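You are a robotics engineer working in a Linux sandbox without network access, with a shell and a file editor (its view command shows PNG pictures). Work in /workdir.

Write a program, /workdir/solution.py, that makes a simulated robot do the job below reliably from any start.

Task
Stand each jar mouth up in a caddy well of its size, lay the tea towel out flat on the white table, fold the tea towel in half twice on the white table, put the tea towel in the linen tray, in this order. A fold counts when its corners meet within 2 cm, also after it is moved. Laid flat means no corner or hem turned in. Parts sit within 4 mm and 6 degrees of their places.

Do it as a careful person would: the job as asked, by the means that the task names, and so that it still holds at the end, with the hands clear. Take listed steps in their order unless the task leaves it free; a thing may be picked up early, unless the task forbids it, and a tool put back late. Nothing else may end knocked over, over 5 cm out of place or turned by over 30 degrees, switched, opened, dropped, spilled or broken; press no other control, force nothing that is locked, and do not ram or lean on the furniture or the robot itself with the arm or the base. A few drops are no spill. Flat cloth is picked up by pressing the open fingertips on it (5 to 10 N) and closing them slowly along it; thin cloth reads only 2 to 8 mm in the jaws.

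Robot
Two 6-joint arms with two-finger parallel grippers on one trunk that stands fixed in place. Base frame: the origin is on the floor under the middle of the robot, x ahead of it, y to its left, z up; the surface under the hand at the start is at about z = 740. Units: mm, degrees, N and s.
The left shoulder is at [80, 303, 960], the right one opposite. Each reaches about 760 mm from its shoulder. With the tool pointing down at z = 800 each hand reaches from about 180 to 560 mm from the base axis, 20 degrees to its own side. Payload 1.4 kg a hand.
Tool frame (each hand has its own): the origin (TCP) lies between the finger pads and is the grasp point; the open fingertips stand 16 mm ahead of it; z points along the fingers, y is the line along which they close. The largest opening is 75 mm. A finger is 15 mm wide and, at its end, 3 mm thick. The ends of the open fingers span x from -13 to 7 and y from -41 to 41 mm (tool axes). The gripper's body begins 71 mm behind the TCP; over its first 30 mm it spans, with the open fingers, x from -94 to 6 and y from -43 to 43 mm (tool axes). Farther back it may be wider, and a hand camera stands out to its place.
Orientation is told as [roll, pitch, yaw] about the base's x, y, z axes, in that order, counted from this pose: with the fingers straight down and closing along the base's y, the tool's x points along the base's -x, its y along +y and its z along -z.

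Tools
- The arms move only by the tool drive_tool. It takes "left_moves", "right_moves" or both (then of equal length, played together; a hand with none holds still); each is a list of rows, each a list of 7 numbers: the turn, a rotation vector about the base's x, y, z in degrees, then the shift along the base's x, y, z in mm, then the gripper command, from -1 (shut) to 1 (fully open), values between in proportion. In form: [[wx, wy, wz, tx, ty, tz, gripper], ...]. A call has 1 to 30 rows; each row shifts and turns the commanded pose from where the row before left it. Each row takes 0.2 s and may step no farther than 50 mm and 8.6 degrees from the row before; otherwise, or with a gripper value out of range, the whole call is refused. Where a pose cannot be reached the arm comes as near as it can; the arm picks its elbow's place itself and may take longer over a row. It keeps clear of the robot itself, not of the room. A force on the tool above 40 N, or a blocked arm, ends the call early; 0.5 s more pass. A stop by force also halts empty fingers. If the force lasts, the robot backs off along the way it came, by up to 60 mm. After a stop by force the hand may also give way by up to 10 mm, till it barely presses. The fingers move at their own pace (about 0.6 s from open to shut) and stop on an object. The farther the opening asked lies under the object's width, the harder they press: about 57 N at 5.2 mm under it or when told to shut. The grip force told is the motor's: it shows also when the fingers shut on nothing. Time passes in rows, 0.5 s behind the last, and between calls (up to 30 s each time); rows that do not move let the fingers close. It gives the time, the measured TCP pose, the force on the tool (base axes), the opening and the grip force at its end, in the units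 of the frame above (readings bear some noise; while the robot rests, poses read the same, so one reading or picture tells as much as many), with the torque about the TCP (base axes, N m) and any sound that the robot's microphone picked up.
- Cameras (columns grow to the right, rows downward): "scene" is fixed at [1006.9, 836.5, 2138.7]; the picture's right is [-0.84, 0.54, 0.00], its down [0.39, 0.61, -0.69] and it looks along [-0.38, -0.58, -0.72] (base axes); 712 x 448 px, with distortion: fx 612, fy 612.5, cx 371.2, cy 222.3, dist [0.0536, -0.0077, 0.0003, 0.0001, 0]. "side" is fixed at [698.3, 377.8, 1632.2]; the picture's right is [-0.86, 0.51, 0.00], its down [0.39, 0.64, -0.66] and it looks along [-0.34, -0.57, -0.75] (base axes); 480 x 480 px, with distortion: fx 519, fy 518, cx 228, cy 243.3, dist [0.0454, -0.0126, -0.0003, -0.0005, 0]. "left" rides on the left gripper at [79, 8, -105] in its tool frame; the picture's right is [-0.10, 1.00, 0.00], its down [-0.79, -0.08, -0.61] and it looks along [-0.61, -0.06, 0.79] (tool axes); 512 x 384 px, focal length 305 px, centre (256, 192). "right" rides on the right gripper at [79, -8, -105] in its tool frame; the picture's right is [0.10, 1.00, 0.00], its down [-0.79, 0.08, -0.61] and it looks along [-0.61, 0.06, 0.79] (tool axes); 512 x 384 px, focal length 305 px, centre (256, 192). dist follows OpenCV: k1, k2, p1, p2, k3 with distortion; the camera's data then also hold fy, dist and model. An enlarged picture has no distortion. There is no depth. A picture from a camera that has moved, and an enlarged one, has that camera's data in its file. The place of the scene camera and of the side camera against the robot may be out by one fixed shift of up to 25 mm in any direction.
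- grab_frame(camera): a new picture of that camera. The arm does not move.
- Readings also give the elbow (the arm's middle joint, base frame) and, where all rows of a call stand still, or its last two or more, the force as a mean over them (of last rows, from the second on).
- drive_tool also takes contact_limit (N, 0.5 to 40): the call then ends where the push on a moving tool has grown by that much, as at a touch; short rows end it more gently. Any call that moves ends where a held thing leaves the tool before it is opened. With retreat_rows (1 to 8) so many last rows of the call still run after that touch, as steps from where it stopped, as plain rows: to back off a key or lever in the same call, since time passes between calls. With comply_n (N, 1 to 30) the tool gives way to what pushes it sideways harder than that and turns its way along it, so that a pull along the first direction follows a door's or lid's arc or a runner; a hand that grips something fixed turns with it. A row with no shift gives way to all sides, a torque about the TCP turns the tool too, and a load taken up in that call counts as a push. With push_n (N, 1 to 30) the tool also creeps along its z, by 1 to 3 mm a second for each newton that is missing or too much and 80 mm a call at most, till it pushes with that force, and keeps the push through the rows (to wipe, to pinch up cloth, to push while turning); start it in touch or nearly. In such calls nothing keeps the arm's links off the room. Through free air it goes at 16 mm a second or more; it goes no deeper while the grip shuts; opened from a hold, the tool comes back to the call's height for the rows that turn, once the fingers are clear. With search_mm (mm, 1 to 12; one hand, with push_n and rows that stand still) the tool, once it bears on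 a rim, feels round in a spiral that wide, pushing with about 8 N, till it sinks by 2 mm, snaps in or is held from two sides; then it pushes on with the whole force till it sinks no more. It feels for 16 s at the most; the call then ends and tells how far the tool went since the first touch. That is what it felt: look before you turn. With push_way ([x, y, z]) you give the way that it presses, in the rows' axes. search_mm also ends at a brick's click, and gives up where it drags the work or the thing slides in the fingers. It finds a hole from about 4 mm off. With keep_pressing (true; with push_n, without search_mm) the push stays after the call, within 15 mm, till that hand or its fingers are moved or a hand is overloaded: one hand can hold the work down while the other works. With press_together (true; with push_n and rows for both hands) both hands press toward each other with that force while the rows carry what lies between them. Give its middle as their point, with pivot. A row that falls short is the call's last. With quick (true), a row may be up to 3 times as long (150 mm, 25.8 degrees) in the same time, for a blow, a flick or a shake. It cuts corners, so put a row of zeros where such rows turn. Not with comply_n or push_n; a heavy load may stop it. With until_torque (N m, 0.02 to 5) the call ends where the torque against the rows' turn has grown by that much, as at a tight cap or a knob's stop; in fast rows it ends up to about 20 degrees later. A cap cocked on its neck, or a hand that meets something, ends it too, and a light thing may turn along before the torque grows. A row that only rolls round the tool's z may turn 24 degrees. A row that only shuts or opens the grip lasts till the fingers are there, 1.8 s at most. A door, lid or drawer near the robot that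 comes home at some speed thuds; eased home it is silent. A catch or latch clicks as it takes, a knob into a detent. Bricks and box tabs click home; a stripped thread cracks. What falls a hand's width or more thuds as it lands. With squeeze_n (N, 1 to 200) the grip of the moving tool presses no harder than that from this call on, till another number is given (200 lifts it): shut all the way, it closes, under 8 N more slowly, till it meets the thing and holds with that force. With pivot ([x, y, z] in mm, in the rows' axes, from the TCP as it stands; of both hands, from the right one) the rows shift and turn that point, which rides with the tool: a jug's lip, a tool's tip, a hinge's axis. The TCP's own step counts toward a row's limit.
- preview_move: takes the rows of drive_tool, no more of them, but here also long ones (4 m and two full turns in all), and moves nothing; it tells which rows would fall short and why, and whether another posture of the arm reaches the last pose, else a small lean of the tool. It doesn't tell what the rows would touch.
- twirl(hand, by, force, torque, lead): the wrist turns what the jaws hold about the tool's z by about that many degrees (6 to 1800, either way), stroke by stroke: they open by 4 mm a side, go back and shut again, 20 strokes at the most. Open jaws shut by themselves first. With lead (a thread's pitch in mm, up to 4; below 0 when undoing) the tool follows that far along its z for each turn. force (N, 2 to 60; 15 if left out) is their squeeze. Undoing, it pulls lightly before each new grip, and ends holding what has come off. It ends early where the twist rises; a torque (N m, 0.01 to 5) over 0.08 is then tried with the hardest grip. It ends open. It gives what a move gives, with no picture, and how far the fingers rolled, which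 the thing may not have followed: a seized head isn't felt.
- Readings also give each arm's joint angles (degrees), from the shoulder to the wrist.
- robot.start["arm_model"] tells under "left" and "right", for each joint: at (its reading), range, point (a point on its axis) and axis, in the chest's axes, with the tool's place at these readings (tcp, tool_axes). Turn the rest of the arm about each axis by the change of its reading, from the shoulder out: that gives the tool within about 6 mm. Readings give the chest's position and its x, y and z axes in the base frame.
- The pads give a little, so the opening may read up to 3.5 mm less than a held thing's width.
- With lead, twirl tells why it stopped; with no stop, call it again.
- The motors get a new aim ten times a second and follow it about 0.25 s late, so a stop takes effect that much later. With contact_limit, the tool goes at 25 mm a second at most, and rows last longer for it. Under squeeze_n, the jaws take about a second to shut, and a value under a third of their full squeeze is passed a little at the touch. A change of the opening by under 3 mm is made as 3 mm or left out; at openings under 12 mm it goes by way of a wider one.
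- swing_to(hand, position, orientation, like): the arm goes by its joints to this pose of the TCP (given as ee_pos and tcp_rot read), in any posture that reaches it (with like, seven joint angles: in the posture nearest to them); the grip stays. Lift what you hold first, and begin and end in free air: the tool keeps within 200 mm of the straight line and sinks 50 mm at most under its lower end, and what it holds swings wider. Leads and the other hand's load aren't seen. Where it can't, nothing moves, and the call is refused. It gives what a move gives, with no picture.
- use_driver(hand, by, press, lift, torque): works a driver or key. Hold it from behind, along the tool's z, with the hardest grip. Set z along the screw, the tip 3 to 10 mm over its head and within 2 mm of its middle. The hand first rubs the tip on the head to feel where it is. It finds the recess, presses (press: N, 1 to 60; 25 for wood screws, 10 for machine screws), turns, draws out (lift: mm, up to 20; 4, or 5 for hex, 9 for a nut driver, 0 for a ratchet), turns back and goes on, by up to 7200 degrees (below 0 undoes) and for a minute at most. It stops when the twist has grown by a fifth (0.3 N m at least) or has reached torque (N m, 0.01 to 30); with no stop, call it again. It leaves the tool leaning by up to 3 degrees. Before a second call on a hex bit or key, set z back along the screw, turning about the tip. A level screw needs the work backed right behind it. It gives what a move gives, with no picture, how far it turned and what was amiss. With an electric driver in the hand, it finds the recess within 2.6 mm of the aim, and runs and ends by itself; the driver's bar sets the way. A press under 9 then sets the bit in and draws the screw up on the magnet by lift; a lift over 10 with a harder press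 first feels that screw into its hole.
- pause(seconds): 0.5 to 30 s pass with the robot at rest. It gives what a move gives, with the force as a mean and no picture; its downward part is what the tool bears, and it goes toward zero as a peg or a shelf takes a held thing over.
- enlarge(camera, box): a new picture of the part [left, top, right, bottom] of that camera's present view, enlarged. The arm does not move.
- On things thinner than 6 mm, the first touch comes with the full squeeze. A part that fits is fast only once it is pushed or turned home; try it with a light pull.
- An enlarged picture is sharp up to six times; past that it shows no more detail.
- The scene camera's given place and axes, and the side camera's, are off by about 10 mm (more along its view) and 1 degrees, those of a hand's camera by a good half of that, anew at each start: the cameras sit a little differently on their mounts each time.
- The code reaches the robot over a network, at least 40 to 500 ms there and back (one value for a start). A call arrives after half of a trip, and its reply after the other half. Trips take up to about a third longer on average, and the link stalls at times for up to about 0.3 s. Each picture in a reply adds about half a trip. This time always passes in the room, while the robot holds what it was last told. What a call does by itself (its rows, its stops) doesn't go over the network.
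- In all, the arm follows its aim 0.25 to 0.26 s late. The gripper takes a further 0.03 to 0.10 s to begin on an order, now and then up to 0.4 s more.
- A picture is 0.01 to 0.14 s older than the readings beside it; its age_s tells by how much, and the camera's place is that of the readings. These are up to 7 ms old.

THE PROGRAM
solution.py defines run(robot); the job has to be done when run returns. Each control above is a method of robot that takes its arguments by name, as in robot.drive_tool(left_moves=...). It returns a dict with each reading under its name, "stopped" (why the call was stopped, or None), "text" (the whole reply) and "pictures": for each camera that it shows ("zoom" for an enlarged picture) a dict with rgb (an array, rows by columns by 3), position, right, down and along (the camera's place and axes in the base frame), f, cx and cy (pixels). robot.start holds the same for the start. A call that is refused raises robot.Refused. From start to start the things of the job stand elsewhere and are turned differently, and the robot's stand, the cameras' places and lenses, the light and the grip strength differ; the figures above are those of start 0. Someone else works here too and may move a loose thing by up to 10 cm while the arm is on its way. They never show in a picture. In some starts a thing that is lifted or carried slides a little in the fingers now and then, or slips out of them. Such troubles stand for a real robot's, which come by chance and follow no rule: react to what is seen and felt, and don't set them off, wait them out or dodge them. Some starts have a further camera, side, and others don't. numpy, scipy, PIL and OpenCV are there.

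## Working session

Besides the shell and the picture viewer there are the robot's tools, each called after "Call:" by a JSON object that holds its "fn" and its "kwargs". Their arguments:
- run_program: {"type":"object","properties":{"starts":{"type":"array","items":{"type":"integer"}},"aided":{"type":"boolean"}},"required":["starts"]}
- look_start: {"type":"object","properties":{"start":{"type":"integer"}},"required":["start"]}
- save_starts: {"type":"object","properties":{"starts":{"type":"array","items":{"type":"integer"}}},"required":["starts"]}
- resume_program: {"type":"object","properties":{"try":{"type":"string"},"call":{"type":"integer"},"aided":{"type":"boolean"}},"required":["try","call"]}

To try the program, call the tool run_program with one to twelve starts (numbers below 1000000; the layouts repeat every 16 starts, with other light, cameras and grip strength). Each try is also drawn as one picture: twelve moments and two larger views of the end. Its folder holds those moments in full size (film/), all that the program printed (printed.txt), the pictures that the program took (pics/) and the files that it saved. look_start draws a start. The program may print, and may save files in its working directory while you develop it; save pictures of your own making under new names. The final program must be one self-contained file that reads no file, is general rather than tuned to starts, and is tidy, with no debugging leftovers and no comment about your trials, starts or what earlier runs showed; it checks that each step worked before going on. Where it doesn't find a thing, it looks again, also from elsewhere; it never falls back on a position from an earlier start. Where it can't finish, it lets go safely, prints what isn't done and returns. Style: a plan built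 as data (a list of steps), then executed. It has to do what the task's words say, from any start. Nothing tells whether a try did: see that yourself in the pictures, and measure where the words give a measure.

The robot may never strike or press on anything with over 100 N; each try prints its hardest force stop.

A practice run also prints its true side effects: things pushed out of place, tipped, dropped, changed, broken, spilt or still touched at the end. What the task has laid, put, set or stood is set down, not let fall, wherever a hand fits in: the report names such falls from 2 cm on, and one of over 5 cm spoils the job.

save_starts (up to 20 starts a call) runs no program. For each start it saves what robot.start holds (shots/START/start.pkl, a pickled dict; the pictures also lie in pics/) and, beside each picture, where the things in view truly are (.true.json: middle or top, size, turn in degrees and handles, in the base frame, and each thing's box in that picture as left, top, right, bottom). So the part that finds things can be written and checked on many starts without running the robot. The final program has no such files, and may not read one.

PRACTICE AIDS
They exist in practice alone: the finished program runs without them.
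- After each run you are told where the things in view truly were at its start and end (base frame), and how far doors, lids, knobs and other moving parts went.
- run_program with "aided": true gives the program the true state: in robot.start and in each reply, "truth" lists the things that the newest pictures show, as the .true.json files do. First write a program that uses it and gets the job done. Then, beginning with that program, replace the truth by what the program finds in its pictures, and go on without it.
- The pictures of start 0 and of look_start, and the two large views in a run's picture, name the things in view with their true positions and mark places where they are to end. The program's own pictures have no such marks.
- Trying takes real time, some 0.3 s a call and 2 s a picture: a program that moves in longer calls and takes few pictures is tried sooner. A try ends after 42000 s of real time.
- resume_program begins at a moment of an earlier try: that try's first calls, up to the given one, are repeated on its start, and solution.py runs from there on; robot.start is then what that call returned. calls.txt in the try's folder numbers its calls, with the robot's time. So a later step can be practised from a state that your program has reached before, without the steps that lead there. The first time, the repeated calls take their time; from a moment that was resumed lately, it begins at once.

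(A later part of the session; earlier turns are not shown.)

View /workdir/view/a.png

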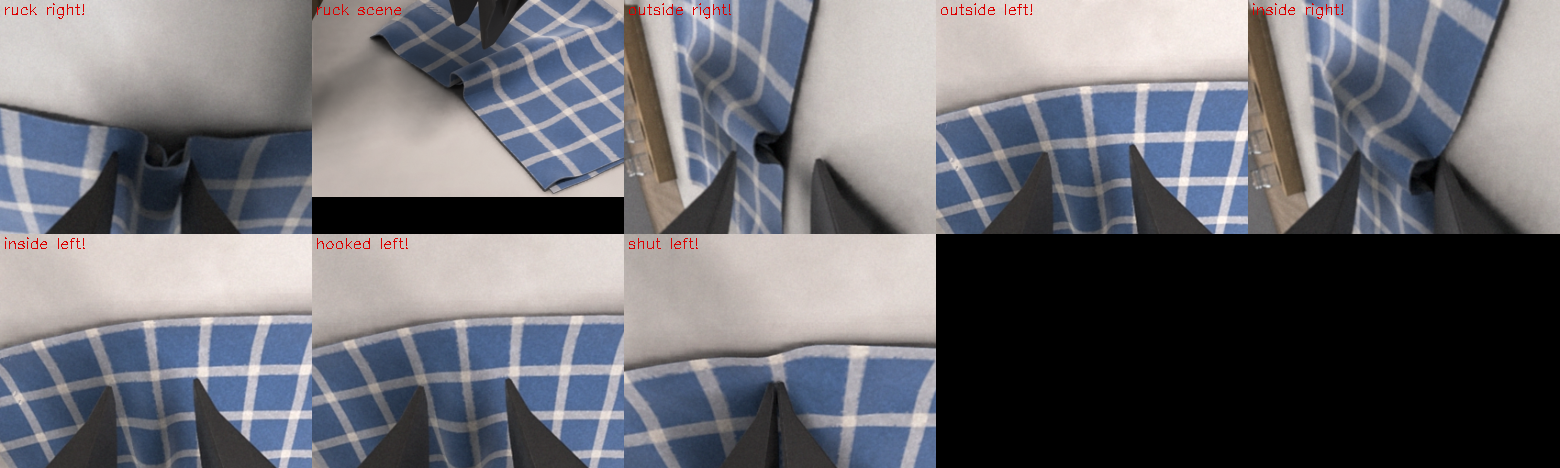

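```bash
cd /workdir && cat > /tmp/e.py <<'EOF'
import sys; sys.path.insert(0,'/workdir/dev')
from ed import *
sub('72_towel_haul.py',
("""        for _ in range(3):
            with suppress(Slip):
                return rig.set_jaws(dict.fromkeys(arms, 0.0))
""","""        for _ in range(4):
            with suppress(Slip):
                rig.set_jaws(dict.fromkeys(arms, 0.0))
                if min(arm.grip_force for arm in arms) > FIRM_GRIP:
                    return
"""),
("HOVER, NEAR = 70.0, 20.0","HOVER, NEAR, FIRM_GRIP = 70.0, 20.0, 25.0"))
p='/workdir/dev/kit3.py'; s=open(p).read()
s=s.replace("grips=np.array([s+18*along,e-18*along])","grips=np.array([s+(18,INSET)[o]*along,e-(INSET,18)[o]*along])").replace("sides[side]-36+22,o)","sides[side]-18-INSET+22,o)").replace("HOOK_Z=21.","HOOK_Z=21.; INSET=28.")
s=s.replace("p.track[-2:,2]+=HOOK.drop-kind.drop","p.track[-2:,2]+=HOOK.drop-kind.drop; p.track[2:]+=np.outer([8,10,10,10,7,4,0,0],UP)+np.outer([0,0,0,0,5,8,10,10],way)")
s=s.replace("""    h.press([C],h.kind.force); h.gather([C]); tell(st,'closed',(C.tip-pc.track[0]).round(1)); film(st,None,[C.name+'!'],'shut')
""","""    for n in range(3):
        h.press([C],h.kind.force+2*n); h.gather([C]); tell(st,'closed',(C.tip-pc.track[0]).round(1)); film(st,None,[C.name+'!'],'shut')
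        if C.width>1.4: break
        h.kind.opening+=10; rig.follow({C:[h.shifted(C,SUBSTEPS,NEAR*UP)]},speed=.3); rig.set_jaws({C:h.kind.opening})
""")
s=s.replace("; film(st,None,both,'outside')","").replace("film(st,None,both,'inside')","film(st,None,both[:1],'inside')").replace("; film(st,None,[C.name+'!'],'hooked')","").replace("; film(st,surroundings(spot,70),[arm.name+'!'],'ruck')","")
s=s.replace("['scene'],'top')","['scene','side'],'top')")
open(p,'w').write(s)
EOF
python3 /tmp/e.py; sed -i 's/=6,140,42,12/=9,140,46,12/' dev/x_r.py; dev/smoke.sh 5
```

```text
3090 lines
    p.track[:2]+=(roll_o-roll_c)*lf; p.track[:2,2]=TABLE_Z+HOOK_Z+np.array([0,8]); p.track[-2:,2]+=HOOK.drop-kind.drop; p.track[2:]+=np.outer([8,10,10,10,7,4,0,0],UP)+np.outer([0,0,0,0,5,8,10,10],way)
                                                                                                                        ^^^^^^^^^^^^^^^^^^^^^^^^^^^^^^^^^^^^^^^^^^^^^^^^^^^^^^^^^^^^^^^^^^^^^^^^^^^^^^^^
ValueError: operands could not be broadcast together with shapes (9,3) (8,3) (9,3) 

[22 69s r10 c10] END maxrss 293
3085 lines
```

Call:
{"fn": "resume_program", "kwargs": {"try": "026_start1", "call": 325, "aided": true}}

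```text
start 1: the program ran to its end; ended at 740 s after 22 calls; force stops 0; side effects: none; picture: runs/041_start1/film.png
truly, at the start (base frame, mm): jar caddy middle [563.0, 397.0, 757.0], turned -108.0 degrees; small washed jar middle [315.0, 358.0, 773.0], turned 122.0 degrees; small washed jar middle [332.0, 94.0, 773.0], turned -70.0 degrees; large washed jar middle [498.0, 188.0, 787.0], turned 0.0 degrees; large washed jar middle [415.0, 139.0, 787.0], turned -31.0 degrees; tea towel middle [500.0, -30.0, 761.0], its own corners [[495.0, -18.0, 745.0], [471.0, -165.0, 755.0], [515.0, -67.0, 799.0], [549.0, 115.0, 741.0]], 24% lying open; white table top [542.0, -35.0, 740.0], turned 90.0 degrees; tray top [442.0, -355.0, 744.0], turned -90.0 degrees; linen tray middle [442.0, -355.0, 752.0], turned -90.0 degrees
truly, at the end (base frame, mm): jar caddy middle [559.0, 400.0, 757.0], turned -108.0 degrees; small washed jar middle [512.0, 415.0, 783.0], turned 52.0 degrees; small washed jar middle [453.0, 433.0, 783.0], turned -5.0 degrees; large washed jar middle [581.0, 392.0, 797.0], turned 5.0 degrees; large washed jar middle [655.0, 369.0, 797.0], turned -1.0 degrees; tea towel middle [484.0, 62.0, 742.0], its own corners [[309.0, 84.0, 741.0], [306.0, 77.0, 741.0], [546.0, -109.0, 743.0], [552.0, -109.0, 741.0]], 51% lying open; white table top [542.0, -35.0, 740.0], turned 90.0 degrees; tray top [442.0, -355.0, 744.0], turned -90.0 degrees; linen tray middle [442.0, -355.0, 752.0], turned -90.0 degrees; pipe lamp leaflet middle [537.0, -250.0, 543.0], turned -90.0 degrees
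```

```bash
cd /workdir && dev/r.sh
```

```text
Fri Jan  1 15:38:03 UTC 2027
runs/041_start1/
[0 0s] c1.3 gap74 r [ 441 -127]>[ 565 -136] l [462 145]>[565 164]
[11 704s] pinched [[ 1 0 -1] [-2 2 -4]] [[643 151 7] [283 174 1] [266 -136 1] [620 -163 1]] [360 354 315 309 473 475] 0.91 758.0 [2.7 9.6 2.3 59.7]
[16 720s] fold1 [[392 167 1] [386 165 1] [389 -142 2] [399 -149 1]] [6 12 316 307 309 314] 0.5 756.0 [41.7 0.1 42.5 0.0]
[16 720s] slide c2.4 gap44 l [554 129]>[422 200] r [ 418 -105]>[545 -52]
[22 740s] slid [[310 91 1] [308 84 1] [550 -99 3] [556 -99 1]] [7 6 310 303 305 308] 0.51 755.0 [13.7 0.2 14.4 0.0]
[22 740s] open side 235.92784860301518
Traceback most recent call last:
 File "solution.py" line 2826 in run
 try: experimentSPY
 ~~~~~~~~~~^^^^^
 File "solution.py" line 3083 in experiment
 h=best_haulst hook_laysst true_halvedst side; sayshow_haulh [p.arm.chainh.paths[p.arm][[6 -13]][3][.. 2].round2 for p in h.pulls]
 ~~~~~~~~~^^^^^^^^^^^^^^^^^^^^^^^^^
 File "solution.py" line 3047 in hook_lays
 p.track[:2]+=roll_o-roll_c*lf; p.track[:2 2]=TABLE_Z+HOOK_Z+np.[0 8]; p.track[-2: 2]+=HOOK.drop-kind.drop; p.track[2:]+=np.outer[8 10 10 10 7 4 0 0] UP+np.outer[0 0 0 0 5 8 10 10] way
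 ^^^^^^^^^^^^^^^^^^^^^^^^^^^^^^^^^^^^^^^^^^^^^^^^^^^^^^^^^^^^^^^^^^^^^^^^^^^^^^^^
ValueError: operands could not be broadcast together with shapes 9 3 8 3 9 3 

[22 740s] END maxrss 282cp: cannot stat 'runs/041_start1//film1.png': No such file or directory
```

View /workdir/view/a.png

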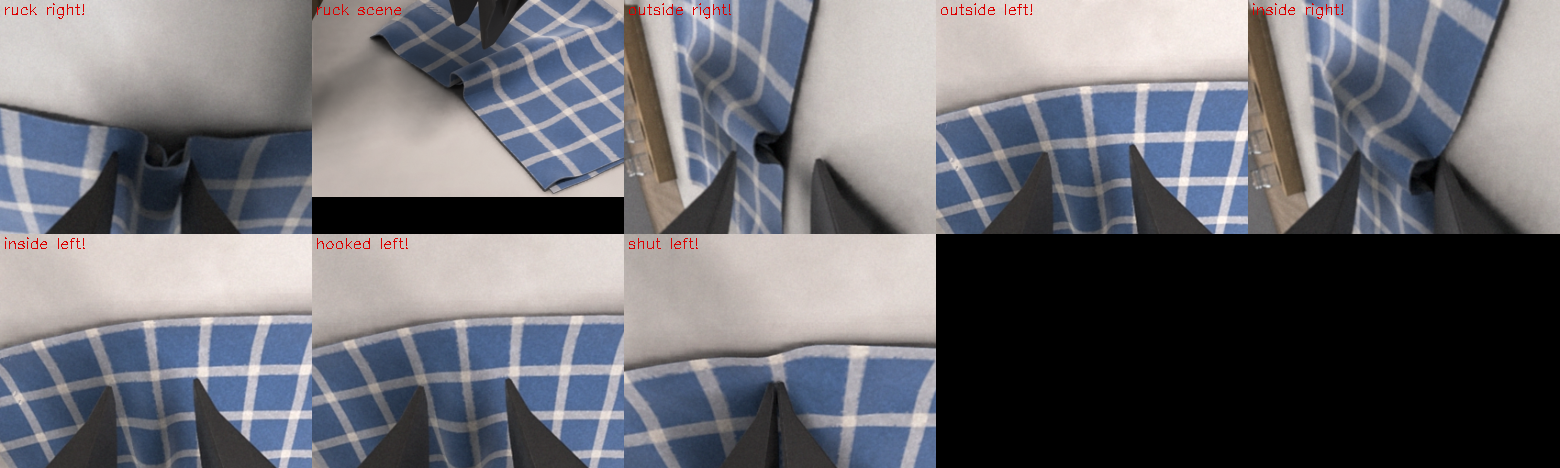

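```bash
cd /workdir && sed -i 's/np.outer(\[8,10,10,10,7,4,0,0\],UP)+np.outer(\[0,0,0,0,5,8,10,10\],way)/np.outer([8,10,10,10,10,7,4,0,0],UP)+np.outer([0,0,0,0,0,5,8,10,10],way)/' dev/kit3.py && dev/smoke.sh 4; python3 - <<'EOF'
import sys; sys.path.insert(0,'/workdir/dev')
from lg import *
for run,a,b in (('041_start1',4,13),('040_start1',40,49)):
  for i,(n,k,r) in enumerate(load(run,False)):
    if a<=i<b and n=='drive_tool': print(run,i,r['time'],[(r[h+'_width'],r[h+'_grip_force']) for h in ('left','right')],r['stopped'],[np.array(v)[:,6].round(2)[[0,-1]].tolist() for v in k.values()])
EOF
```

```text
3090 lines
       [ 0.51, -0.1 , -0.85]])]
[22 69s r13 c13] ruck c0.4 gap999 r [394 -13]>[394 -13]
[34 93s r13 c14] outside [0. 0. 0.] camera 1
[63 129s r13 c14] END maxrss 293
3085 lines
041_start1 4 684.3 [(41.7, 0.1), (42.5, 0.1)] None [[0.12, 0.12], [0.12, 0.12]]
041_start1 5 685.8 [(41.7, 0.0), (42.5, 0.0)] None [[0.12, 0.12]]
041_start1 6 687.8 [(41.7, 0.1), (42.5, 0.1)] None [[0.12, 0.12]]
041_start1 7 695.0 [(20.3, 0.1), (20.3, 0.2)] None [[0.12, -0.47], [0.12, -0.47]]
041_start1 8 700.9 [(2.7, 9.1), (2.3, 60.1)] None [[-1.0, -1.0], [-1.0, -1.0]]
041_start1 9 701.9 [(2.7, 9.1), (2.3, 59.9)] None [[-1.0, -1.0], [-1.0, -1.0]]
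041_start1 10 703.0 [(2.7, 9.8), (2.3, 60.1)] None [[-1.0, -1.0], [-1.0, -1.0]]
041_start1 11 704.0 [(2.7, 9.6), (2.3, 59.7)] None [[-1.0, -1.0], [-1.0, -1.0]]
041_start1 12 708.1 [(2.7, 9.0), (2.3, 59.8)] None [[-1.0, -1.0], [-1.0, -1.0]]
040_start1 41 780.2 [(41.7, 0.1), (2.3, 60.2)] None [[0.12, 0.12]]
040_start1 42 782.5 [(41.7, 0.1), (2.3, 60.0)] None [[0.12, 0.12]]
040_start1 43 789.9 [(20.3, 0.1), (2.3, 60.1)] None [[0.12, -0.47]]
040_start1 44 795.7 [(2.0, 3.1), (2.3, 59.8)] None [[-1.0, -1.0]]
040_start1 46 799.0 [(0.0, 46.0), (2.3, 59.7)] stopped in row 7 (left hand): the held thing left the tool; the commanded pose is now the measured one [[-1.0, -1.0], [-1.0, -1.0]]
```

```bash
cd /workdir && cat > /tmp/e.py <<'EOF'
import sys; sys.path.insert(0,'/workdir/dev')
from ed import *
sub('72_towel_haul.py',
("""        for _ in range(4):
            with suppress(Slip):
                rig.set_jaws(dict.fromkeys(arms, 0.0))
                if min(arm.grip_force for arm in arms) > FIRM_GRIP:
                    return
""","""        for _ in range(3):
            with suppress(Slip):
                rig.set_jaws(dict.fromkeys(arms, 0.0))
                break
        with suppress(Slip):
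            rig.follow({arm: [arm.shift_tip(arm.joints, 10 * UP)] for arm in arms}, rest=2)
"""),
("HOVER, NEAR, FIRM_GRIP = 70.0, 20.0, 25.0","HOVER, NEAR = 70.0, 20.0"),
("first, top, last = SUBSTEPS + 2,","first, top, last = 2 * SUBSTEPS,"))
EOF
python3 /tmp/e.py; python3 build.py x_r.py
```

```text
3086 lines
```

Call:
{"fn": "resume_program", "kwargs": {"try": "026_start1", "call": 325, "aided": true}}

```text
start 1: the program ran to its end; ended at 827 s after 59 calls; force stops 0; side effects: none; picture: runs/042_start1/film.png
truly, at the start (base frame, mm): jar caddy middle [563.0, 397.0, 757.0], turned -108.0 degrees; small washed jar middle [315.0, 358.0, 773.0], turned 122.0 degrees; small washed jar middle [332.0, 94.0, 773.0], turned -70.0 degrees; large washed jar middle [498.0, 188.0, 787.0], turned 0.0 degrees; large washed jar middle [415.0, 139.0, 787.0], turned -31.0 degrees; tea towel middle [500.0, -30.0, 761.0], its own corners [[495.0, -18.0, 745.0], [471.0, -165.0, 755.0], [515.0, -67.0, 799.0], [549.0, 115.0, 741.0]], 24% lying open; white table top [542.0, -35.0, 740.0], turned 90.0 degrees; tray top [442.0, -355.0, 744.0], turned -90.0 degrees; linen tray middle [442.0, -355.0, 752.0], turned -90.0 degrees
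truly, at the end (base frame, mm): jar caddy middle [559.0, 400.0, 757.0], turned -108.0 degrees; small washed jar middle [512.0, 415.0, 783.0], turned 52.0 degrees; small washed jar middle [453.0, 433.0, 783.0], turned -5.0 degrees; large washed jar middle [581.0, 392.0, 797.0], turned 5.0 degrees; large washed jar middle [655.0, 369.0, 797.0], turned -1.0 degrees; tea towel middle [558.0, 73.0, 746.0], its own corners [[446.0, 19.0, 741.0], [438.0, 28.0, 741.0], [470.0, 5.0, 742.0], [469.0, 74.0, 741.0]], 28% lying open; white table top [542.0, -35.0, 740.0], turned 90.0 degrees; tray top [442.0, -355.0, 744.0], turned -90.0 degrees; linen tray middle [442.0, -355.0, 752.0], turned -90.0 degrees; pipe lamp leaflet middle [537.0, -250.0, 543.0], turned -90.0 degrees
```

```bash
cd /workdir && dev/r.sh
```

```text
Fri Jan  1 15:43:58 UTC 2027
runs/042_start1/
[0 0s] c1.3 gap74 r [ 441 -127]>[ 565 -136] l [462 145]>[565 164]
[9 699s] pinched [[1 2 7] [1 1 6]] [[643 152 7] [285 176 1] [267 -134 1] [622 -162 2]] [358 355 315 309 471 476] 0.91 765.0 [2.7 16.4 2.3 17.6]
[14 715s] fold1 [[393 170 1] [386 170 2] [384 -139 2] [394 -146 1]] [7 12 316 309 309 316] 0.5 757.0 [41.7 0.1 41.3 0.1]
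[14 715s] slide c2.5 gap53 l [554 134]>[418 203] r [ 414 -107]>[549 -55]
[20 735s] slid [[309 90 1] [305 83 2] [552 -97 5] [560 -95 1]] [8 9 312 305 306 311] 0.51 756.0 [13.7 0.1 13.7 0.1]
[20 735s] open side 236.93739962204234
[20 735s] c6.5 gap52 r [435 14]>[562 -31] l [526 126]>[636 117] [[[ 0.5 0.68 -0.53] 
 [ 0.49 0.49 -0.72]] [[ 0 -0 -1. ] 
 [ 0.31 0.02 -0.95]]]
[20 735s] ruck c0.4 gap999 r [435 14]>[435 14]
[26 756s] pressed [-2.5 -1.2 -0.1] [[309 90 1] [305 83 2] [552 -97 5] [560 -95 1]] [8 9 312 305 306 311] 0.51 756.0 [13.7 0.1 72.5 0.1]
[27 759s] rucked [-0.8 -1.7 -0.1] [[322 64 1] [316 60 1] [532 -92 4] [539 -93 1]] [7 7 268 264 261 270] 0.48 763.0 [13.7 0.1 35.9 0.1]
[28 761s] left [[322 64 1] [316 60 1] [533 -92 4] [539 -93 2]] [7 6 268 265 262 270] 0.48 764.0 [13.7 0.0 35.9 0.0]
[33 775s] outside [-0.3 -0.9 -0.7] camera 1
[34 778s] inside [ 0.5 1. -0.3] [-1. -2. 1] [[322 64 1] [316 60 2] [532 -92 4] [539 -93 1]] [7 7 268 264 261 270] 0.48 768.0 [45.6 0.1 40.2 0.0]
[36 779s] hooked [[322 65 1] [316 62 2] [530 -91 5] [538 -93 2]] [6 8 267 263 260 270] 0.47 767.0 [45.6 0.1 2.3 60.2]
[43 797s] closed [ 0.8 -2. 4.5] [[326 82 1] [321 80 2] [540 -77 2] [548 -79 2]] [5 8 274 269 266 277] 0.41 775.0 [2.7 10.6 2.3 60.3]
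[46 804s] top [[278 112 58] [265 121 62] [326 97 38] [323 121 7]] [16 39 68 70 54 79] 0.11 921.0 [2.7 10.3 2.3 60.3]
[50 811s] laid [[1 3 2] [-2 -2 -0]] [[449 28 1] [441 36 1] [473 13 1] [471 82 1]] [12 69 58 40 28 54] 0.25 778.0 [2.7 10.0 2.3 59.6]
[54 821s] unhooked [[448 29 1] [440 36 1] [472 14 1] [471 83 1]] [11 69 58 39 28 55] 0.25 778.0 [2.7 9.6 14.4 0.1]
[56 826s] released [[448 28 1] [440 36 1] [472 14 2] [471 83 1]] [12 69 59 39 27 55] 0.28 775.0 [46.0 0.0 14.4 0.0]
[56 826s] way/side [[-2.0 -16.0] [-13.0 -12.0] [26.0 -16.0] [-10.0 43.0]]
[59 826s] END maxrss 282
```

View /workdir/view/a.png

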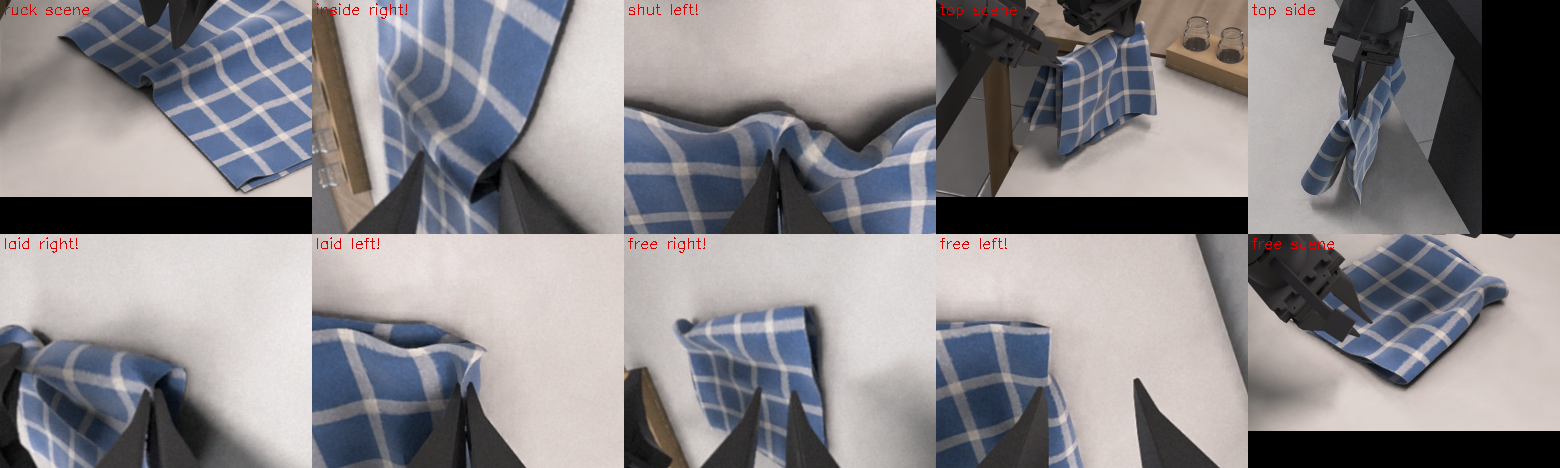

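```bash
cd /workdir && sed -i 's/np.outer(\[8,10,10,10,10,7,4,0,0\],UP)+np.outer(\[0,0,0,0,0,5,8,10,10\],way)/np.outer([20,25,27,27,25,18,10,2,0],UP)+np.outer([0,0,0,0,3,12,17,20,20],way)/; s/INSET=28\./INSET=20./; s/roll_o=8,roll_c=1/roll_o=8,roll_c=8/' dev/kit3.py && sed -i 's/k.force,k.drag,k.opening,k.drop=9,140,46,12/k.force,k.drag,k.opening,k.drop,k.loop,k.easing=8,140,72,10,36,10/' dev/x_r.py && python3 - <<'EOF'
p='/workdir/dev/kit3.py'; s=open(p).read()
s=s.replace("last=-2*SUBSTEPS-1; h.advance(top+SUBSTEPS,last);","last=-2*SUBSTEPS-1; h.advance(top+SUBSTEPS,top+3*SUBSTEPS); tell(st,'touch'); film(st,surroundings(at_height(mid(TOP+2),TABLE_Z),120,120),['scene'],'touch'); h.advance(top+3*SUBSTEPS,last);")
s=s.replace("h.kind.opening+=10;","").replace("; film(st,surroundings(spot,110),['scene'],'ruck')","")
open(p,'w').write(s)
EOF
dev/smoke.sh 3
```

```text
  File "<frozen runpy>", line 293, in run_path
  File "<frozen runpy>", line 266, in _get_code_from_file
  File "/workdir/solution.py", line 3069
    rig.follow({C:[h.shifted(C,SUBSTEPS,NEAR*UP)]},speed=.3); rig.set_jaws({C:h.kind.opening})
IndentationError: unexpected indent
[22 69s r13 c13] ruck c0.4 gap999 r [394 -13]>[394 -13]
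[34 93s r13 c14] outside [0. 0. 0.] camera 1
[63 129s r13 c14] END maxrss 293Traceback (most recent call last):
  File "/workdir/build.py", line 7, in <module>
    compile(s,'solution.py','exec'); print(len(s.split('\n')),'lines')
    ~~~~~~~^^^^^^^^^^^^^^^^^^^^^^^^
  File "solution.py", line 3069
    rig.follow({C:[h.shifted(C,SUBSTEPS,NEAR*UP)]},speed=.3); rig.set_jaws({C:h.kind.opening})
IndentationError: unexpected indent
Traceback (most recent call last):
  File "/workdir/build.py", line 7, in <module>
    compile(s,'solution.py','exec'); print(len(s.split('\n')),'lines')
    ~~~~~~~^^^^^^^^^^^^^^^^^^^^^^^^
  File "solution.py", line 3069
    rig.follow({C:[h.shifted(C,SUBSTEPS,NEAR*UP)]},speed=.3); rig.set_jaws({C:h.kind.opening})
IndentationError: unexpected indent
```

Call:
{"fn": "resume_program", "kwargs": {"try": "026_start1", "call": 325, "aided": true}}

```text
start 1: the program crashed; ended at 667 s after 0 calls; force stops 0; side effects: none; picture: runs/043_start1/film.png
truly, at the start (base frame, mm): jar caddy middle [563.0, 397.0, 757.0], turned -108.0 degrees; small washed jar middle [315.0, 358.0, 773.0], turned 122.0 degrees; small washed jar middle [332.0, 94.0, 773.0], turned -70.0 degrees; large washed jar middle [498.0, 188.0, 787.0], turned 0.0 degrees; large washed jar middle [415.0, 139.0, 787.0], turned -31.0 degrees; tea towel middle [500.0, -30.0, 761.0], its own corners [[495.0, -18.0, 745.0], [471.0, -165.0, 755.0], [515.0, -67.0, 799.0], [549.0, 115.0, 741.0]], 24% lying open; white table top [542.0, -35.0, 740.0], turned 90.0 degrees; tray top [442.0, -355.0, 744.0], turned -90.0 degrees; linen tray middle [442.0, -355.0, 752.0], turned -90.0 degrees
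truly, at the end (base frame, mm): jar caddy middle [559.0, 400.0, 757.0], turned -108.0 degrees; small washed jar middle [512.0, 415.0, 783.0], turned 52.0 degrees; small washed jar middle [453.0, 433.0, 783.0], turned -5.0 degrees; large washed jar middle [581.0, 392.0, 797.0], turned 5.0 degrees; large washed jar middle [655.0, 369.0, 797.0], turned -1.0 degrees; tea towel middle [453.0, -1.0, 741.0], its own corners [[662.0, 138.0, 747.0], [270.0, 170.0, 741.0], [242.0, -133.0, 741.0], [635.0, -175.0, 743.0]], 99% lying open; white table top [542.0, -35.0, 740.0], turned 90.0 degrees; tray top [442.0, -355.0, 744.0], turned -90.0 degrees
Traceback (most recent call last):
  File "solution.py", line 3069
    rig.follow({C:[h.shifted(C,SUBSTEPS,NEAR*UP)]},speed=.3); rig.set_jaws({C:h.kind.opening})
IndentationError: unexpected indent
```

```bash
cd /workdir && dev/r.sh | tail -14
```

```text
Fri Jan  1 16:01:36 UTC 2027
runs/043_start1/cat: runs/043_start1//out.txt: No such file or directory
cp: cannot stat 'runs/043_start1//film1.png': No such file or directory
```

View /workdir/view/a.png

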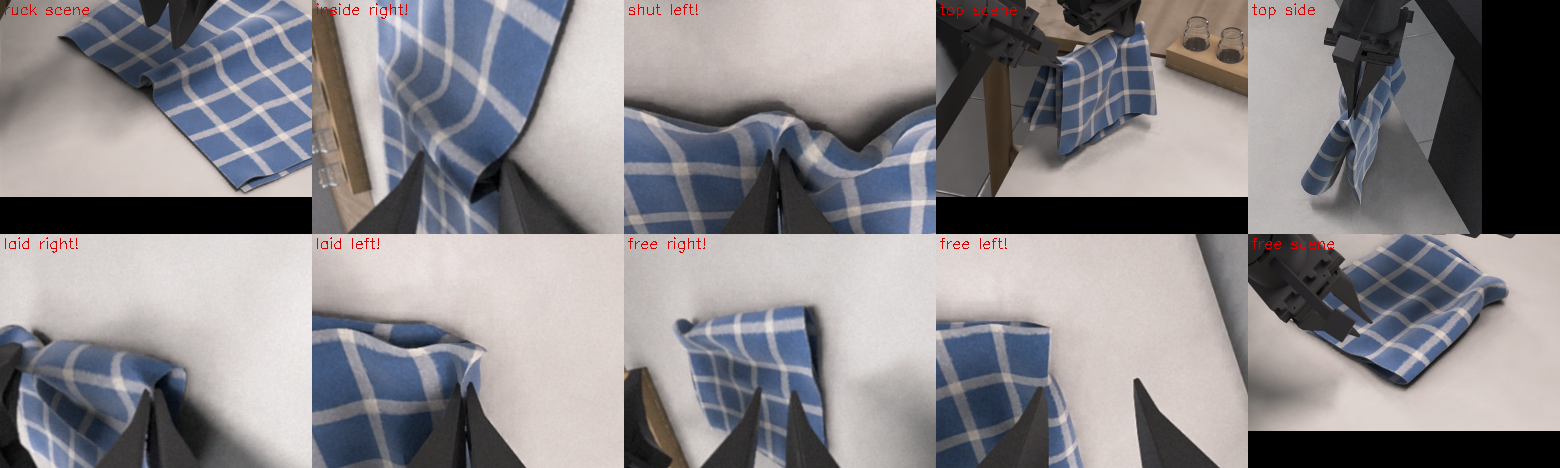

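```bash
cd /workdir && sed -i 's/^         rig.follow({C:\[h.shifted/        rig.follow({C:[h.shifted/' dev/kit3.py && dev/smoke.sh 3
```

```text
3091 lines
[20 69s r13 c14] ruck c0.4 gap999 r [394 -13]>[394 -13]
[31 94s r13 c14] outside [0. 0. 0.] camera 1
[62 139s r13 c14] END maxrss 292
3086 lines
```

Call:
{"fn": "resume_program", "kwargs": {"try": "026_start1", "call": 325, "aided": true}}

```text
start 1: the program ran to its end; ended at 822 s after 60 calls; force stops 0; side effects: none; picture: runs/044_start1/film.png
truly, at the start (base frame, mm): jar caddy middle [563.0, 397.0, 757.0], turned -108.0 degrees; small washed jar middle [315.0, 358.0, 773.0], turned 122.0 degrees; small washed jar middle [332.0, 94.0, 773.0], turned -70.0 degrees; large washed jar middle [498.0, 188.0, 787.0], turned 0.0 degrees; large washed jar middle [415.0, 139.0, 787.0], turned -31.0 degrees; tea towel middle [500.0, -30.0, 761.0], its own corners [[495.0, -18.0, 745.0], [471.0, -165.0, 755.0], [515.0, -67.0, 799.0], [549.0, 115.0, 741.0]], 24% lying open; white table top [542.0, -35.0, 740.0], turned 90.0 degrees; tray top [442.0, -355.0, 744.0], turned -90.0 degrees; linen tray middle [442.0, -355.0, 752.0], turned -90.0 degrees
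truly, at the end (base frame, mm): jar caddy middle [559.0, 400.0, 757.0], turned -108.0 degrees; small washed jar middle [512.0, 415.0, 783.0], turned 52.0 degrees; small washed jar middle [453.0, 433.0, 783.0], turned -5.0 degrees; large washed jar middle [581.0, 392.0, 797.0], turned 5.0 degrees; large washed jar middle [655.0, 369.0, 797.0], turned -1.0 degrees; tea towel middle [565.0, 71.0, 745.0], its own corners [[456.0, 28.0, 741.0], [458.0, 30.0, 744.0], [457.0, 25.0, 741.0], [441.0, 67.0, 741.0]], 28% lying open; white table top [542.0, -35.0, 740.0], turned 90.0 degrees; tray top [442.0, -355.0, 744.0], turned -90.0 degrees; linen tray middle [442.0, -355.0, 752.0], turned -90.0 degrees; pipe lamp leaflet middle [537.0, -250.0, 543.0], turned -90.0 degrees
```

```bash
cd /workdir && dev/r.sh | tail -14
```

```text
[24 757s] pressed [-1.3 0.2 -0.1] [[309 91 1] [306 84 2] [551 -96 3] [556 -97 1]] [8 5 309 304 305 308] 0.51 755.0 [13.7 0.1 72.2 0.1]
[25 760s] rucked [-1.1 0.3 -0.2] [[320 68 1] [316 65 2] [530 -92 3] [535 -94 1]] [5 5 269 265 264 270] 0.48 763.0 [13.7 0.1 36.3 0.1]
[26 762s] left [[320 68 1] [316 65 2] [530 -92 3] [535 -94 1]] [5 5 269 265 264 270] 0.48 764.0 [13.7 0.1 36.7 0.2]
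[30 776s] outside [ 0.4 1.2 -0.8] camera 1
[31 778s] inside [ 1.6 0.8 -0.9] [-1. -2. 2] [[320 68 1] [316 65 2] [529 -92 3] [535 -94 1]] [5 6 269 264 263 270] 0.48 770.0 [71.8 0.1 39.4 0.0]
[33 780s] hooked [[321 68 1] [317 65 2] [528 -91 4] [533 -93 2]] [5 5 266 262 261 267] 0.48 767.0 [71.8 0.0 2.0 60.0]
[42 795s] closed [-0.9 -0.5 14.3] [[330 90 1] [325 92 1] [541 -76 3] [547 -78 1]] [4 6 274 273 268 279] 0.42 780.0 [2.7 59.9 2.0 59.8]
[45 802s] top [[270 107 68] [269 110 74] [301 82 54] [311 93 25]] [6 32 61 46 42 66] 0.12 931.0 [2.7 59.8 2.0 59.8]
[48 805s] touch [[362 73 10] [364 74 14] [369 67 7] [372 94 1]] [4 27 25 11 9 25] 0.14 871.0 [2.7 59.5 2.0 60.1]
[51 810s] laid [[-0 1 1] [-1 -4 3]] [[455 30 1] [457 31 4] [456 27 1] [437 68 1]] [3 46 42 5 3 43] 0.24 782.0 [2.7 60.1 2.0 60.2]
[55 816s] unhooked [[454 31 1] [456 33 3] [456 28 1] [437 68 1]] [3 45 41 5 3 40] 0.25 782.0 [2.7 60.1 14.0 0.0]
[57 822s] released [[458 37 1] [460 39 4] [459 34 1] [443 76 1]] [4 44 41 5 3 40] 0.28 762.0 [72.2 0.0 14.0 0.0]
[57 822s] way/side [[7.0 -7.0] [8.0 -4.0] [10.0 -9.0] [-25.0 19.0]]
[60 822s] END maxrss 282
```

View /workdir/view/a.png

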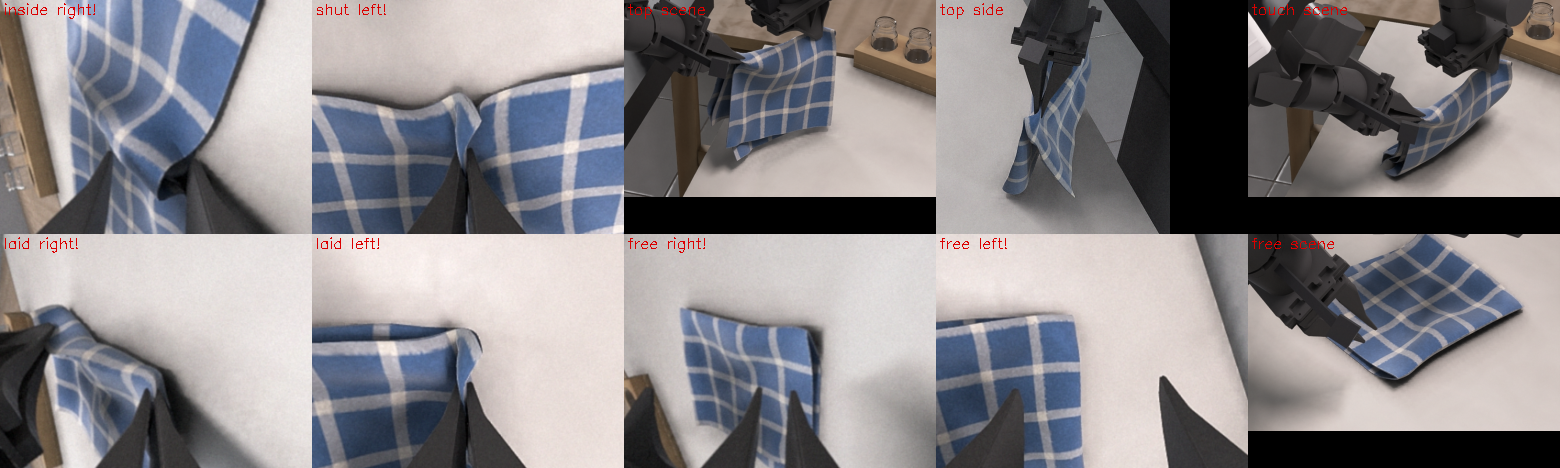

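```bash
cd /workdir; python3 - <<'EOF'
import sys; sys.path.insert(0,'/workdir/dev')
from lg import *
def pics(run): return [(i,c,p['rgb'][...,::-1]) for i,(n,k,r) in enumerate(load(run)) if i for c,p in r['pictures'].items()]
A=pics('040_start1'); B=pics('044_start1'); print([(i,c) for i,c,p in A],[(i,c,p.shape) for i,c,p in B])
def z(im,box): return cv2.resize(im[box[1]:box[3],box[0]:box[2]],(500,400),interpolation=cv2.INTER_CUBIC)
def g(im): return (255*(im/255.)**.7).astype(np.uint8)
H,W=A[1][2].shape[:2]
r1=[z(A[0][2],(190,100,330,212)),z(A[1][2],(int(W*.32),int(H*.2),int(W*.62),int(H*.58))),z(A[2][2],(180,100,320,212))]
H,W=B[2][2].shape[:2]
r2=[z(B[0][2],(180,110,320,222)),z(B[2][2],(int(W*.15),int(H*.15),int(W*.65),int(H*.9))),z(B[4][2],(int(W*.25),int(H*.4),int(W*.7),int(H*.98)))]
cv2.imwrite('view/a.png',g(np.vstack([np.hstack(r1),np.hstack(r2)])))
EOF
```

```text
[(27, 'right'), (29, 'zoom'), (34, 'right'), (35, 'left'), (37, 'right'), (38, 'left'), (40, 'left'), (45, 'left')] [(32, 'right', (384, 512, 3)), (43, 'left', (384, 512, 3)), (46, 'zoom', (449, 712, 3)), (47, 'zoom', (480, 480, 3)), (49, 'zoom', (449, 712, 3)), (52, 'right', (384, 512, 3)), (53, 'left', (384, 512, 3)), (58, 'right', (384, 512, 3)), (59, 'left', (384, 512, 3)), (60, 'zoom', (449, 712, 3))]
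```

View /workdir/view/a.png

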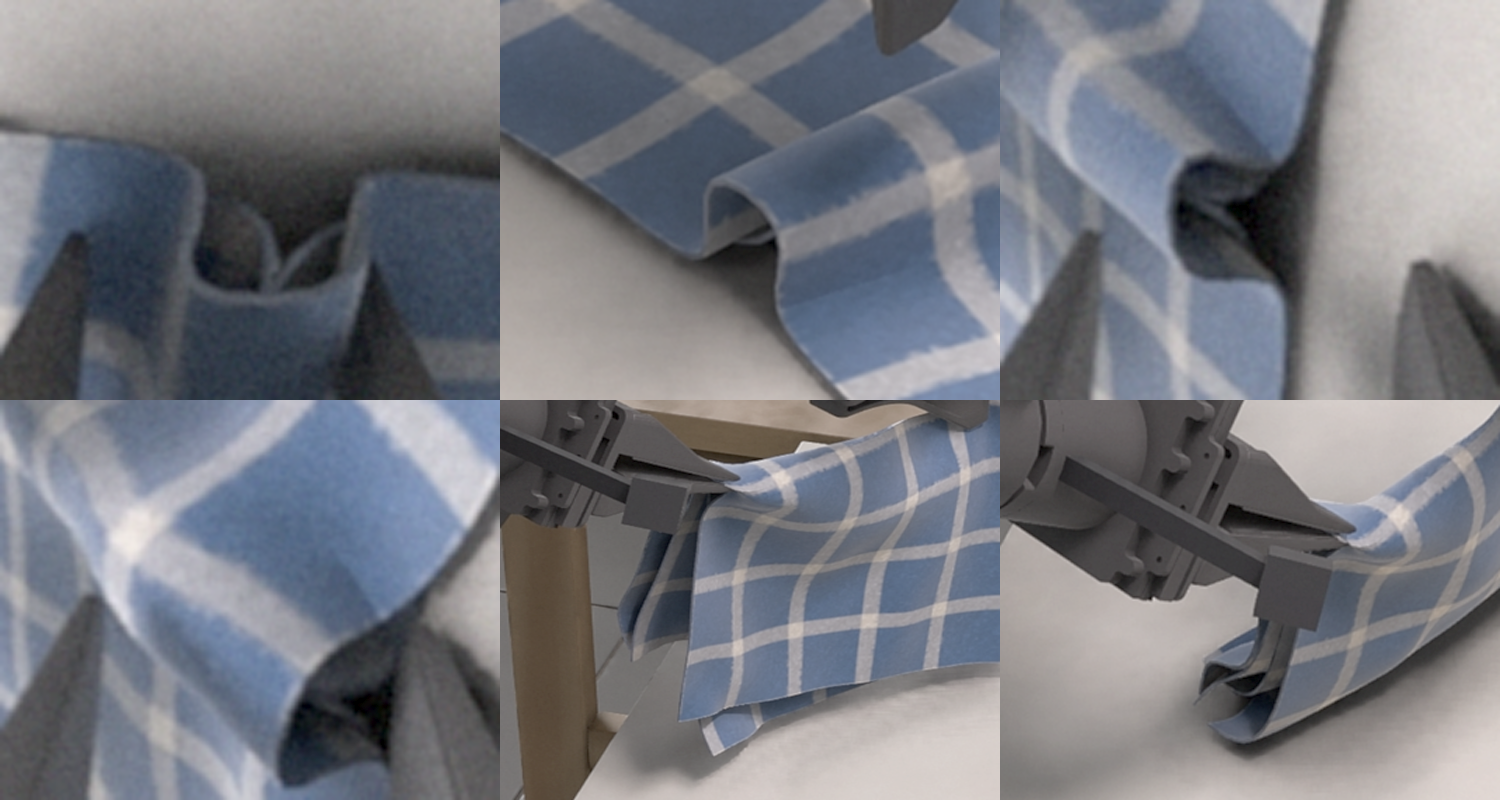

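```bash
cd /workdir && python3 - <<'EOF'
import sys; sys.path.insert(0,'/workdir/dev')
from lg import *
def pics(run): return [(i,c,p['rgb'][...,::-1]) for i,(n,k,r) in enumerate(load(run)) if i for c,p in r['pictures'].items()]
B=pics('044_start1')
def z(im,box): return cv2.resize(im[box[1]:box[3],box[0]:box[2]],(500,400),interpolation=cv2.INTER_CUBIC)
def g(im): return (255*(im/255.)**.7).astype(np.uint8)
r1=[z(B[3][2],(100,140,400,480)),z(B[5][2],(70,60,370,300)),z(B[7][2],(110,50,360,250))]
r2=[z(B[8][2],(0,30,330,294)),z(B[9][2],(50,0,650,449)),z(B[4][2],(150,100,600,449))]
cv2.imwrite('view/a.png',g(np.vstack([np.hstack(r1),np.hstack(r2)])))
EOF
head -12 runs/044_start1/out.txt | dev/c.sh | cut -c1-200 | tail -8
```

```text
[18 735s] slid [[309 91 1] [306 84 2] [551 -96 3] [556 -97 1]] [8 5 309 304 305 308] 0.51 755.0 [13.7 0.1 14.4 0.0]
[18 735s] open side 236.11207403150507
[18 735s] c6.7 gap49 r [434 14]>[568 -39] l [525 136]>[638 120] [[[ 0.51 0.68 -0.53] 
 [ 0.42 0.73 -0.53]] [[ 0 -0 -1. ] 
 [ 0.31 0.02 -0.95]]]
[18 735s] ruck c0.4 gap999 r [434 14]>[434 14]
[24 757s] pressed [-1.3 0.2 -0.1] [[309 91 1] [306 84 2] [551 -96 3] [556 -97 1]] [8 5 309 304 305 308] 0.51 755.0 [13.7 0.1 72.2 0.1]
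[25 760s] rucked [-1.1 0.3 -0.2] [[320 68 1] [316 65 2] [530 -92 3] [535 -94 1]] [5 5 269 265 264 270] 0.48 763.0 [13.7 0.1 36.3 0.1]
```

View /workdir/view/a.png

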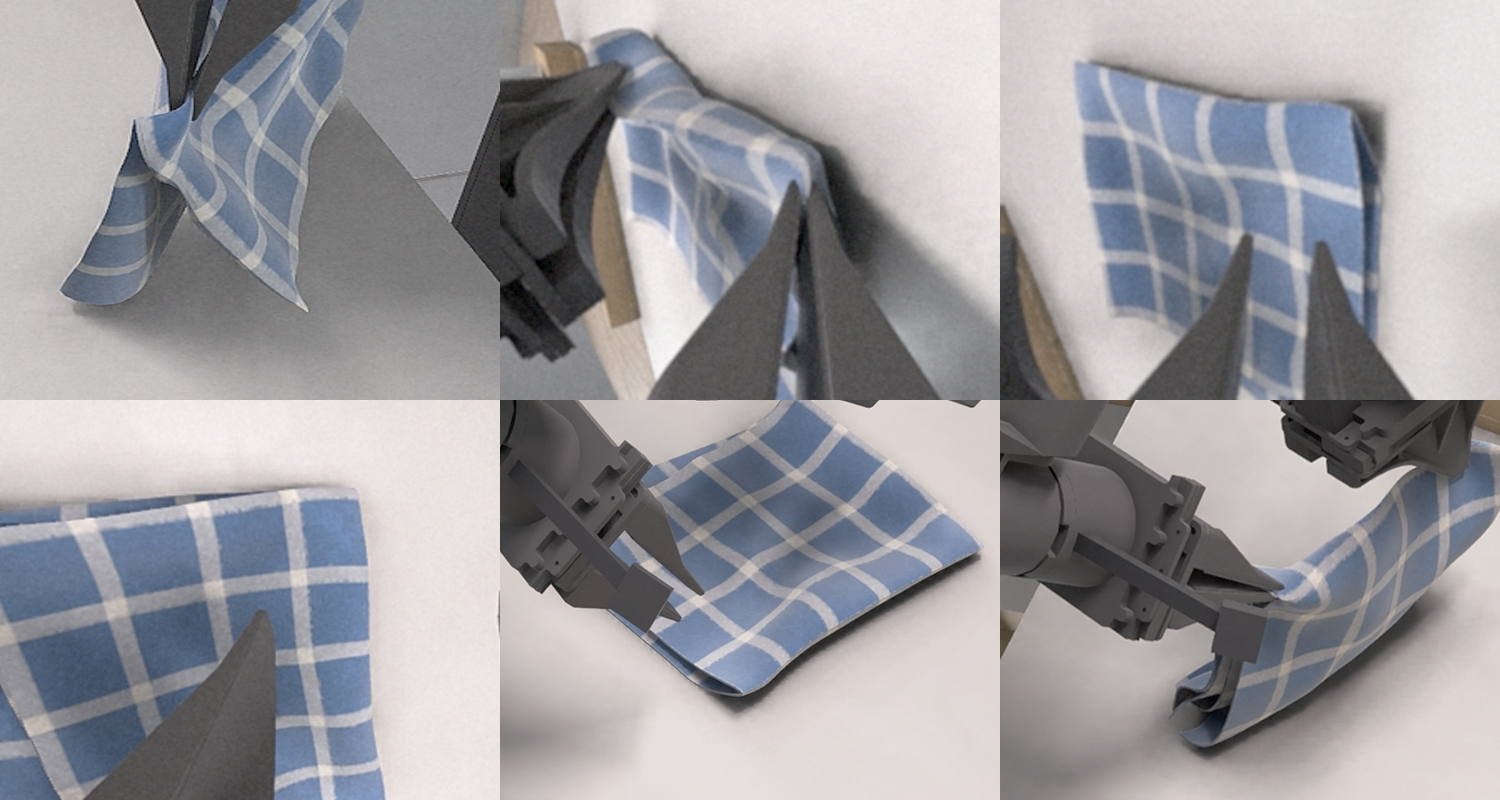

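```bash
cd /workdir && python3 - <<'EOF'
p='/workdir/dev/kit.py'; s=open(p).read()
s=s.replace("v=st.look(st.cameras[c[:-1]]) if c.endswith('!')","v=st.look(st.cameras[c.strip('!')]) if c.endswith('!')")
s=s.replace("x=v.rgb[0:255,86:426] if c.endswith('!') else v.rgb;","x=v.rgb[0:255,86:426] if c.endswith('!') else v.rgb; x=(255*(v.rgb[85:220,166:346]/255.)**.65).astype(np.uint8) if c.endswith('!!') else x;")
s=s.replace("interpolation=cv2.INTER_AREA)[:234,:312]; im[:x.shape[0],:x.shape[1]]=x[...,::-1]\n        cv2.putText(im,f'{label}","interpolation=cv2.INTER_AREA if k<1 else cv2.INTER_CUBIC)[:234,:312]; im[:x.shape[0],:x.shape[1]]=x[...,::-1]\n        cv2.putText(im,f'{label}")
open(p,'w').write(s)
p='/workdir/dev/kit3.py'; s=open(p).read()
s=s.replace("HOOK=Pinch(40,35,12,1.5,14,cant=58*DEG); HOOK_Z=21.; INSET=20.","HOOK=Pinch(36,40,12,1.5,14,cant=64*DEG); HOOK_Z=18.5; INSET=20.; DEPTH=26.; RUCK_SHIFT=6.")
s=s.replace("RUCK=Pinch(72,0,12,2.0,0,force=8,loop=36)","RUCK=Pinch(74,0,12,2.0,0,force=8,loop=51)")
s=s.replace("(18,INSET)[o]","(DEPTH,INSET)[o]").replace("(INSET,18)[o]","(INSET,DEPTH)[o]").replace("sides[side]-18-INSET+22","sides[side]-DEPTH-INSET+22").replace("roll_o=8,","roll_o=11,")
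s=s.replace("miss=ruck(st,O,at_height(po.track[0],TABLE_Z),po.outward[0])","out=np.sign(po.kind.lead)*heading(po.outward[0]); miss=ruck(st,O,at_height(po.track[0],TABLE_Z)+(DEPTH-18)*out+RUCK_SHIFT*left_of(heading(po.outward[0])),po.outward[0])")
s=s.replace("tell(st,'rucked',(at-spot).round(1))","tell(st,'rucked',(at-spot).round(1)); film(st,None,[arm.name+'!!'],'ruck')")
s=s.replace("'camera',int(O.pose[1][:,0]@pc.sweep>0))","'camera',int(O.pose[1][:,0]@pc.sweep>0)); film(st,None,[O.name+'!!'],'outside')")
s=s.replace("film(st,None,both[:1],'inside')","film(st,None,[O.name+'!!'],'inside')").replace("tell(st,'hooked')","tell(st,'hooked'); film(st,None,[O.name+'!!'],'hooked')")
s=s.replace("; film(st,None,[C.name+'!'],'shut')","").replace("film(st,None,both,'laid')","film(st,None,[O.name+'!!'],'laid')").replace("['scene','side'],'top')","['scene'],'top')").replace("both+['scene'],'free')","both[:1]+['scene'],'free')")
s=s.replace("h=Haul(st,[Pull(arm,np.array([spot,spot]),np.full(2,outward+np.pi/2),10*UP)],RUCK);","h=Haul(st,[Pull(arm,np.array([spot,spot]),np.full(2,outward+np.pi/2),10*UP)],RUCK); say('spot',spot.round());")
open(p,'w').write(s)
EOF
dev/smoke.sh 7; grep -a "gap" /tmp/fake_start1/out.txt | cut -c1-100
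```

```text
3091 lines
[20 69s r8 c8] open side 236.81636030988022
       [ 0.52,  0.56, -0.65]]), array([[ 0.  , -0.  , -1.  ],
       [ 0.31,  0.02, -0.95]])]
[20 69s r13 c14] spot [387.  -8. 740.]
[20 69s r13 c14] ruck c0.4 gap999 r [387  -8]>[387  -8]
[32 95s r13 c14] outside [0. 0. 0.] camera 1
[61 136s r13 c14] END maxrss 295
3086 lines
[0 0s r5 c6] c1.3 gap74 r [ 441 -126]>[ 565 -155] l [461 145]>[565 143]
[14 46s r8 c8] slide c2.6 gap51 l [557 134]>[418 202] r [ 417 -106]>[548 -54]
[20 69s r13 c13] c11.2 gap40 r [397  -5]>[571 -36] l [492 102]>[636 116] [array([[ 0.22,  0.88, -0.4
[20 69s r13 c14] ruck c0.4 gap999 r [387  -8]>[387  -8]
```

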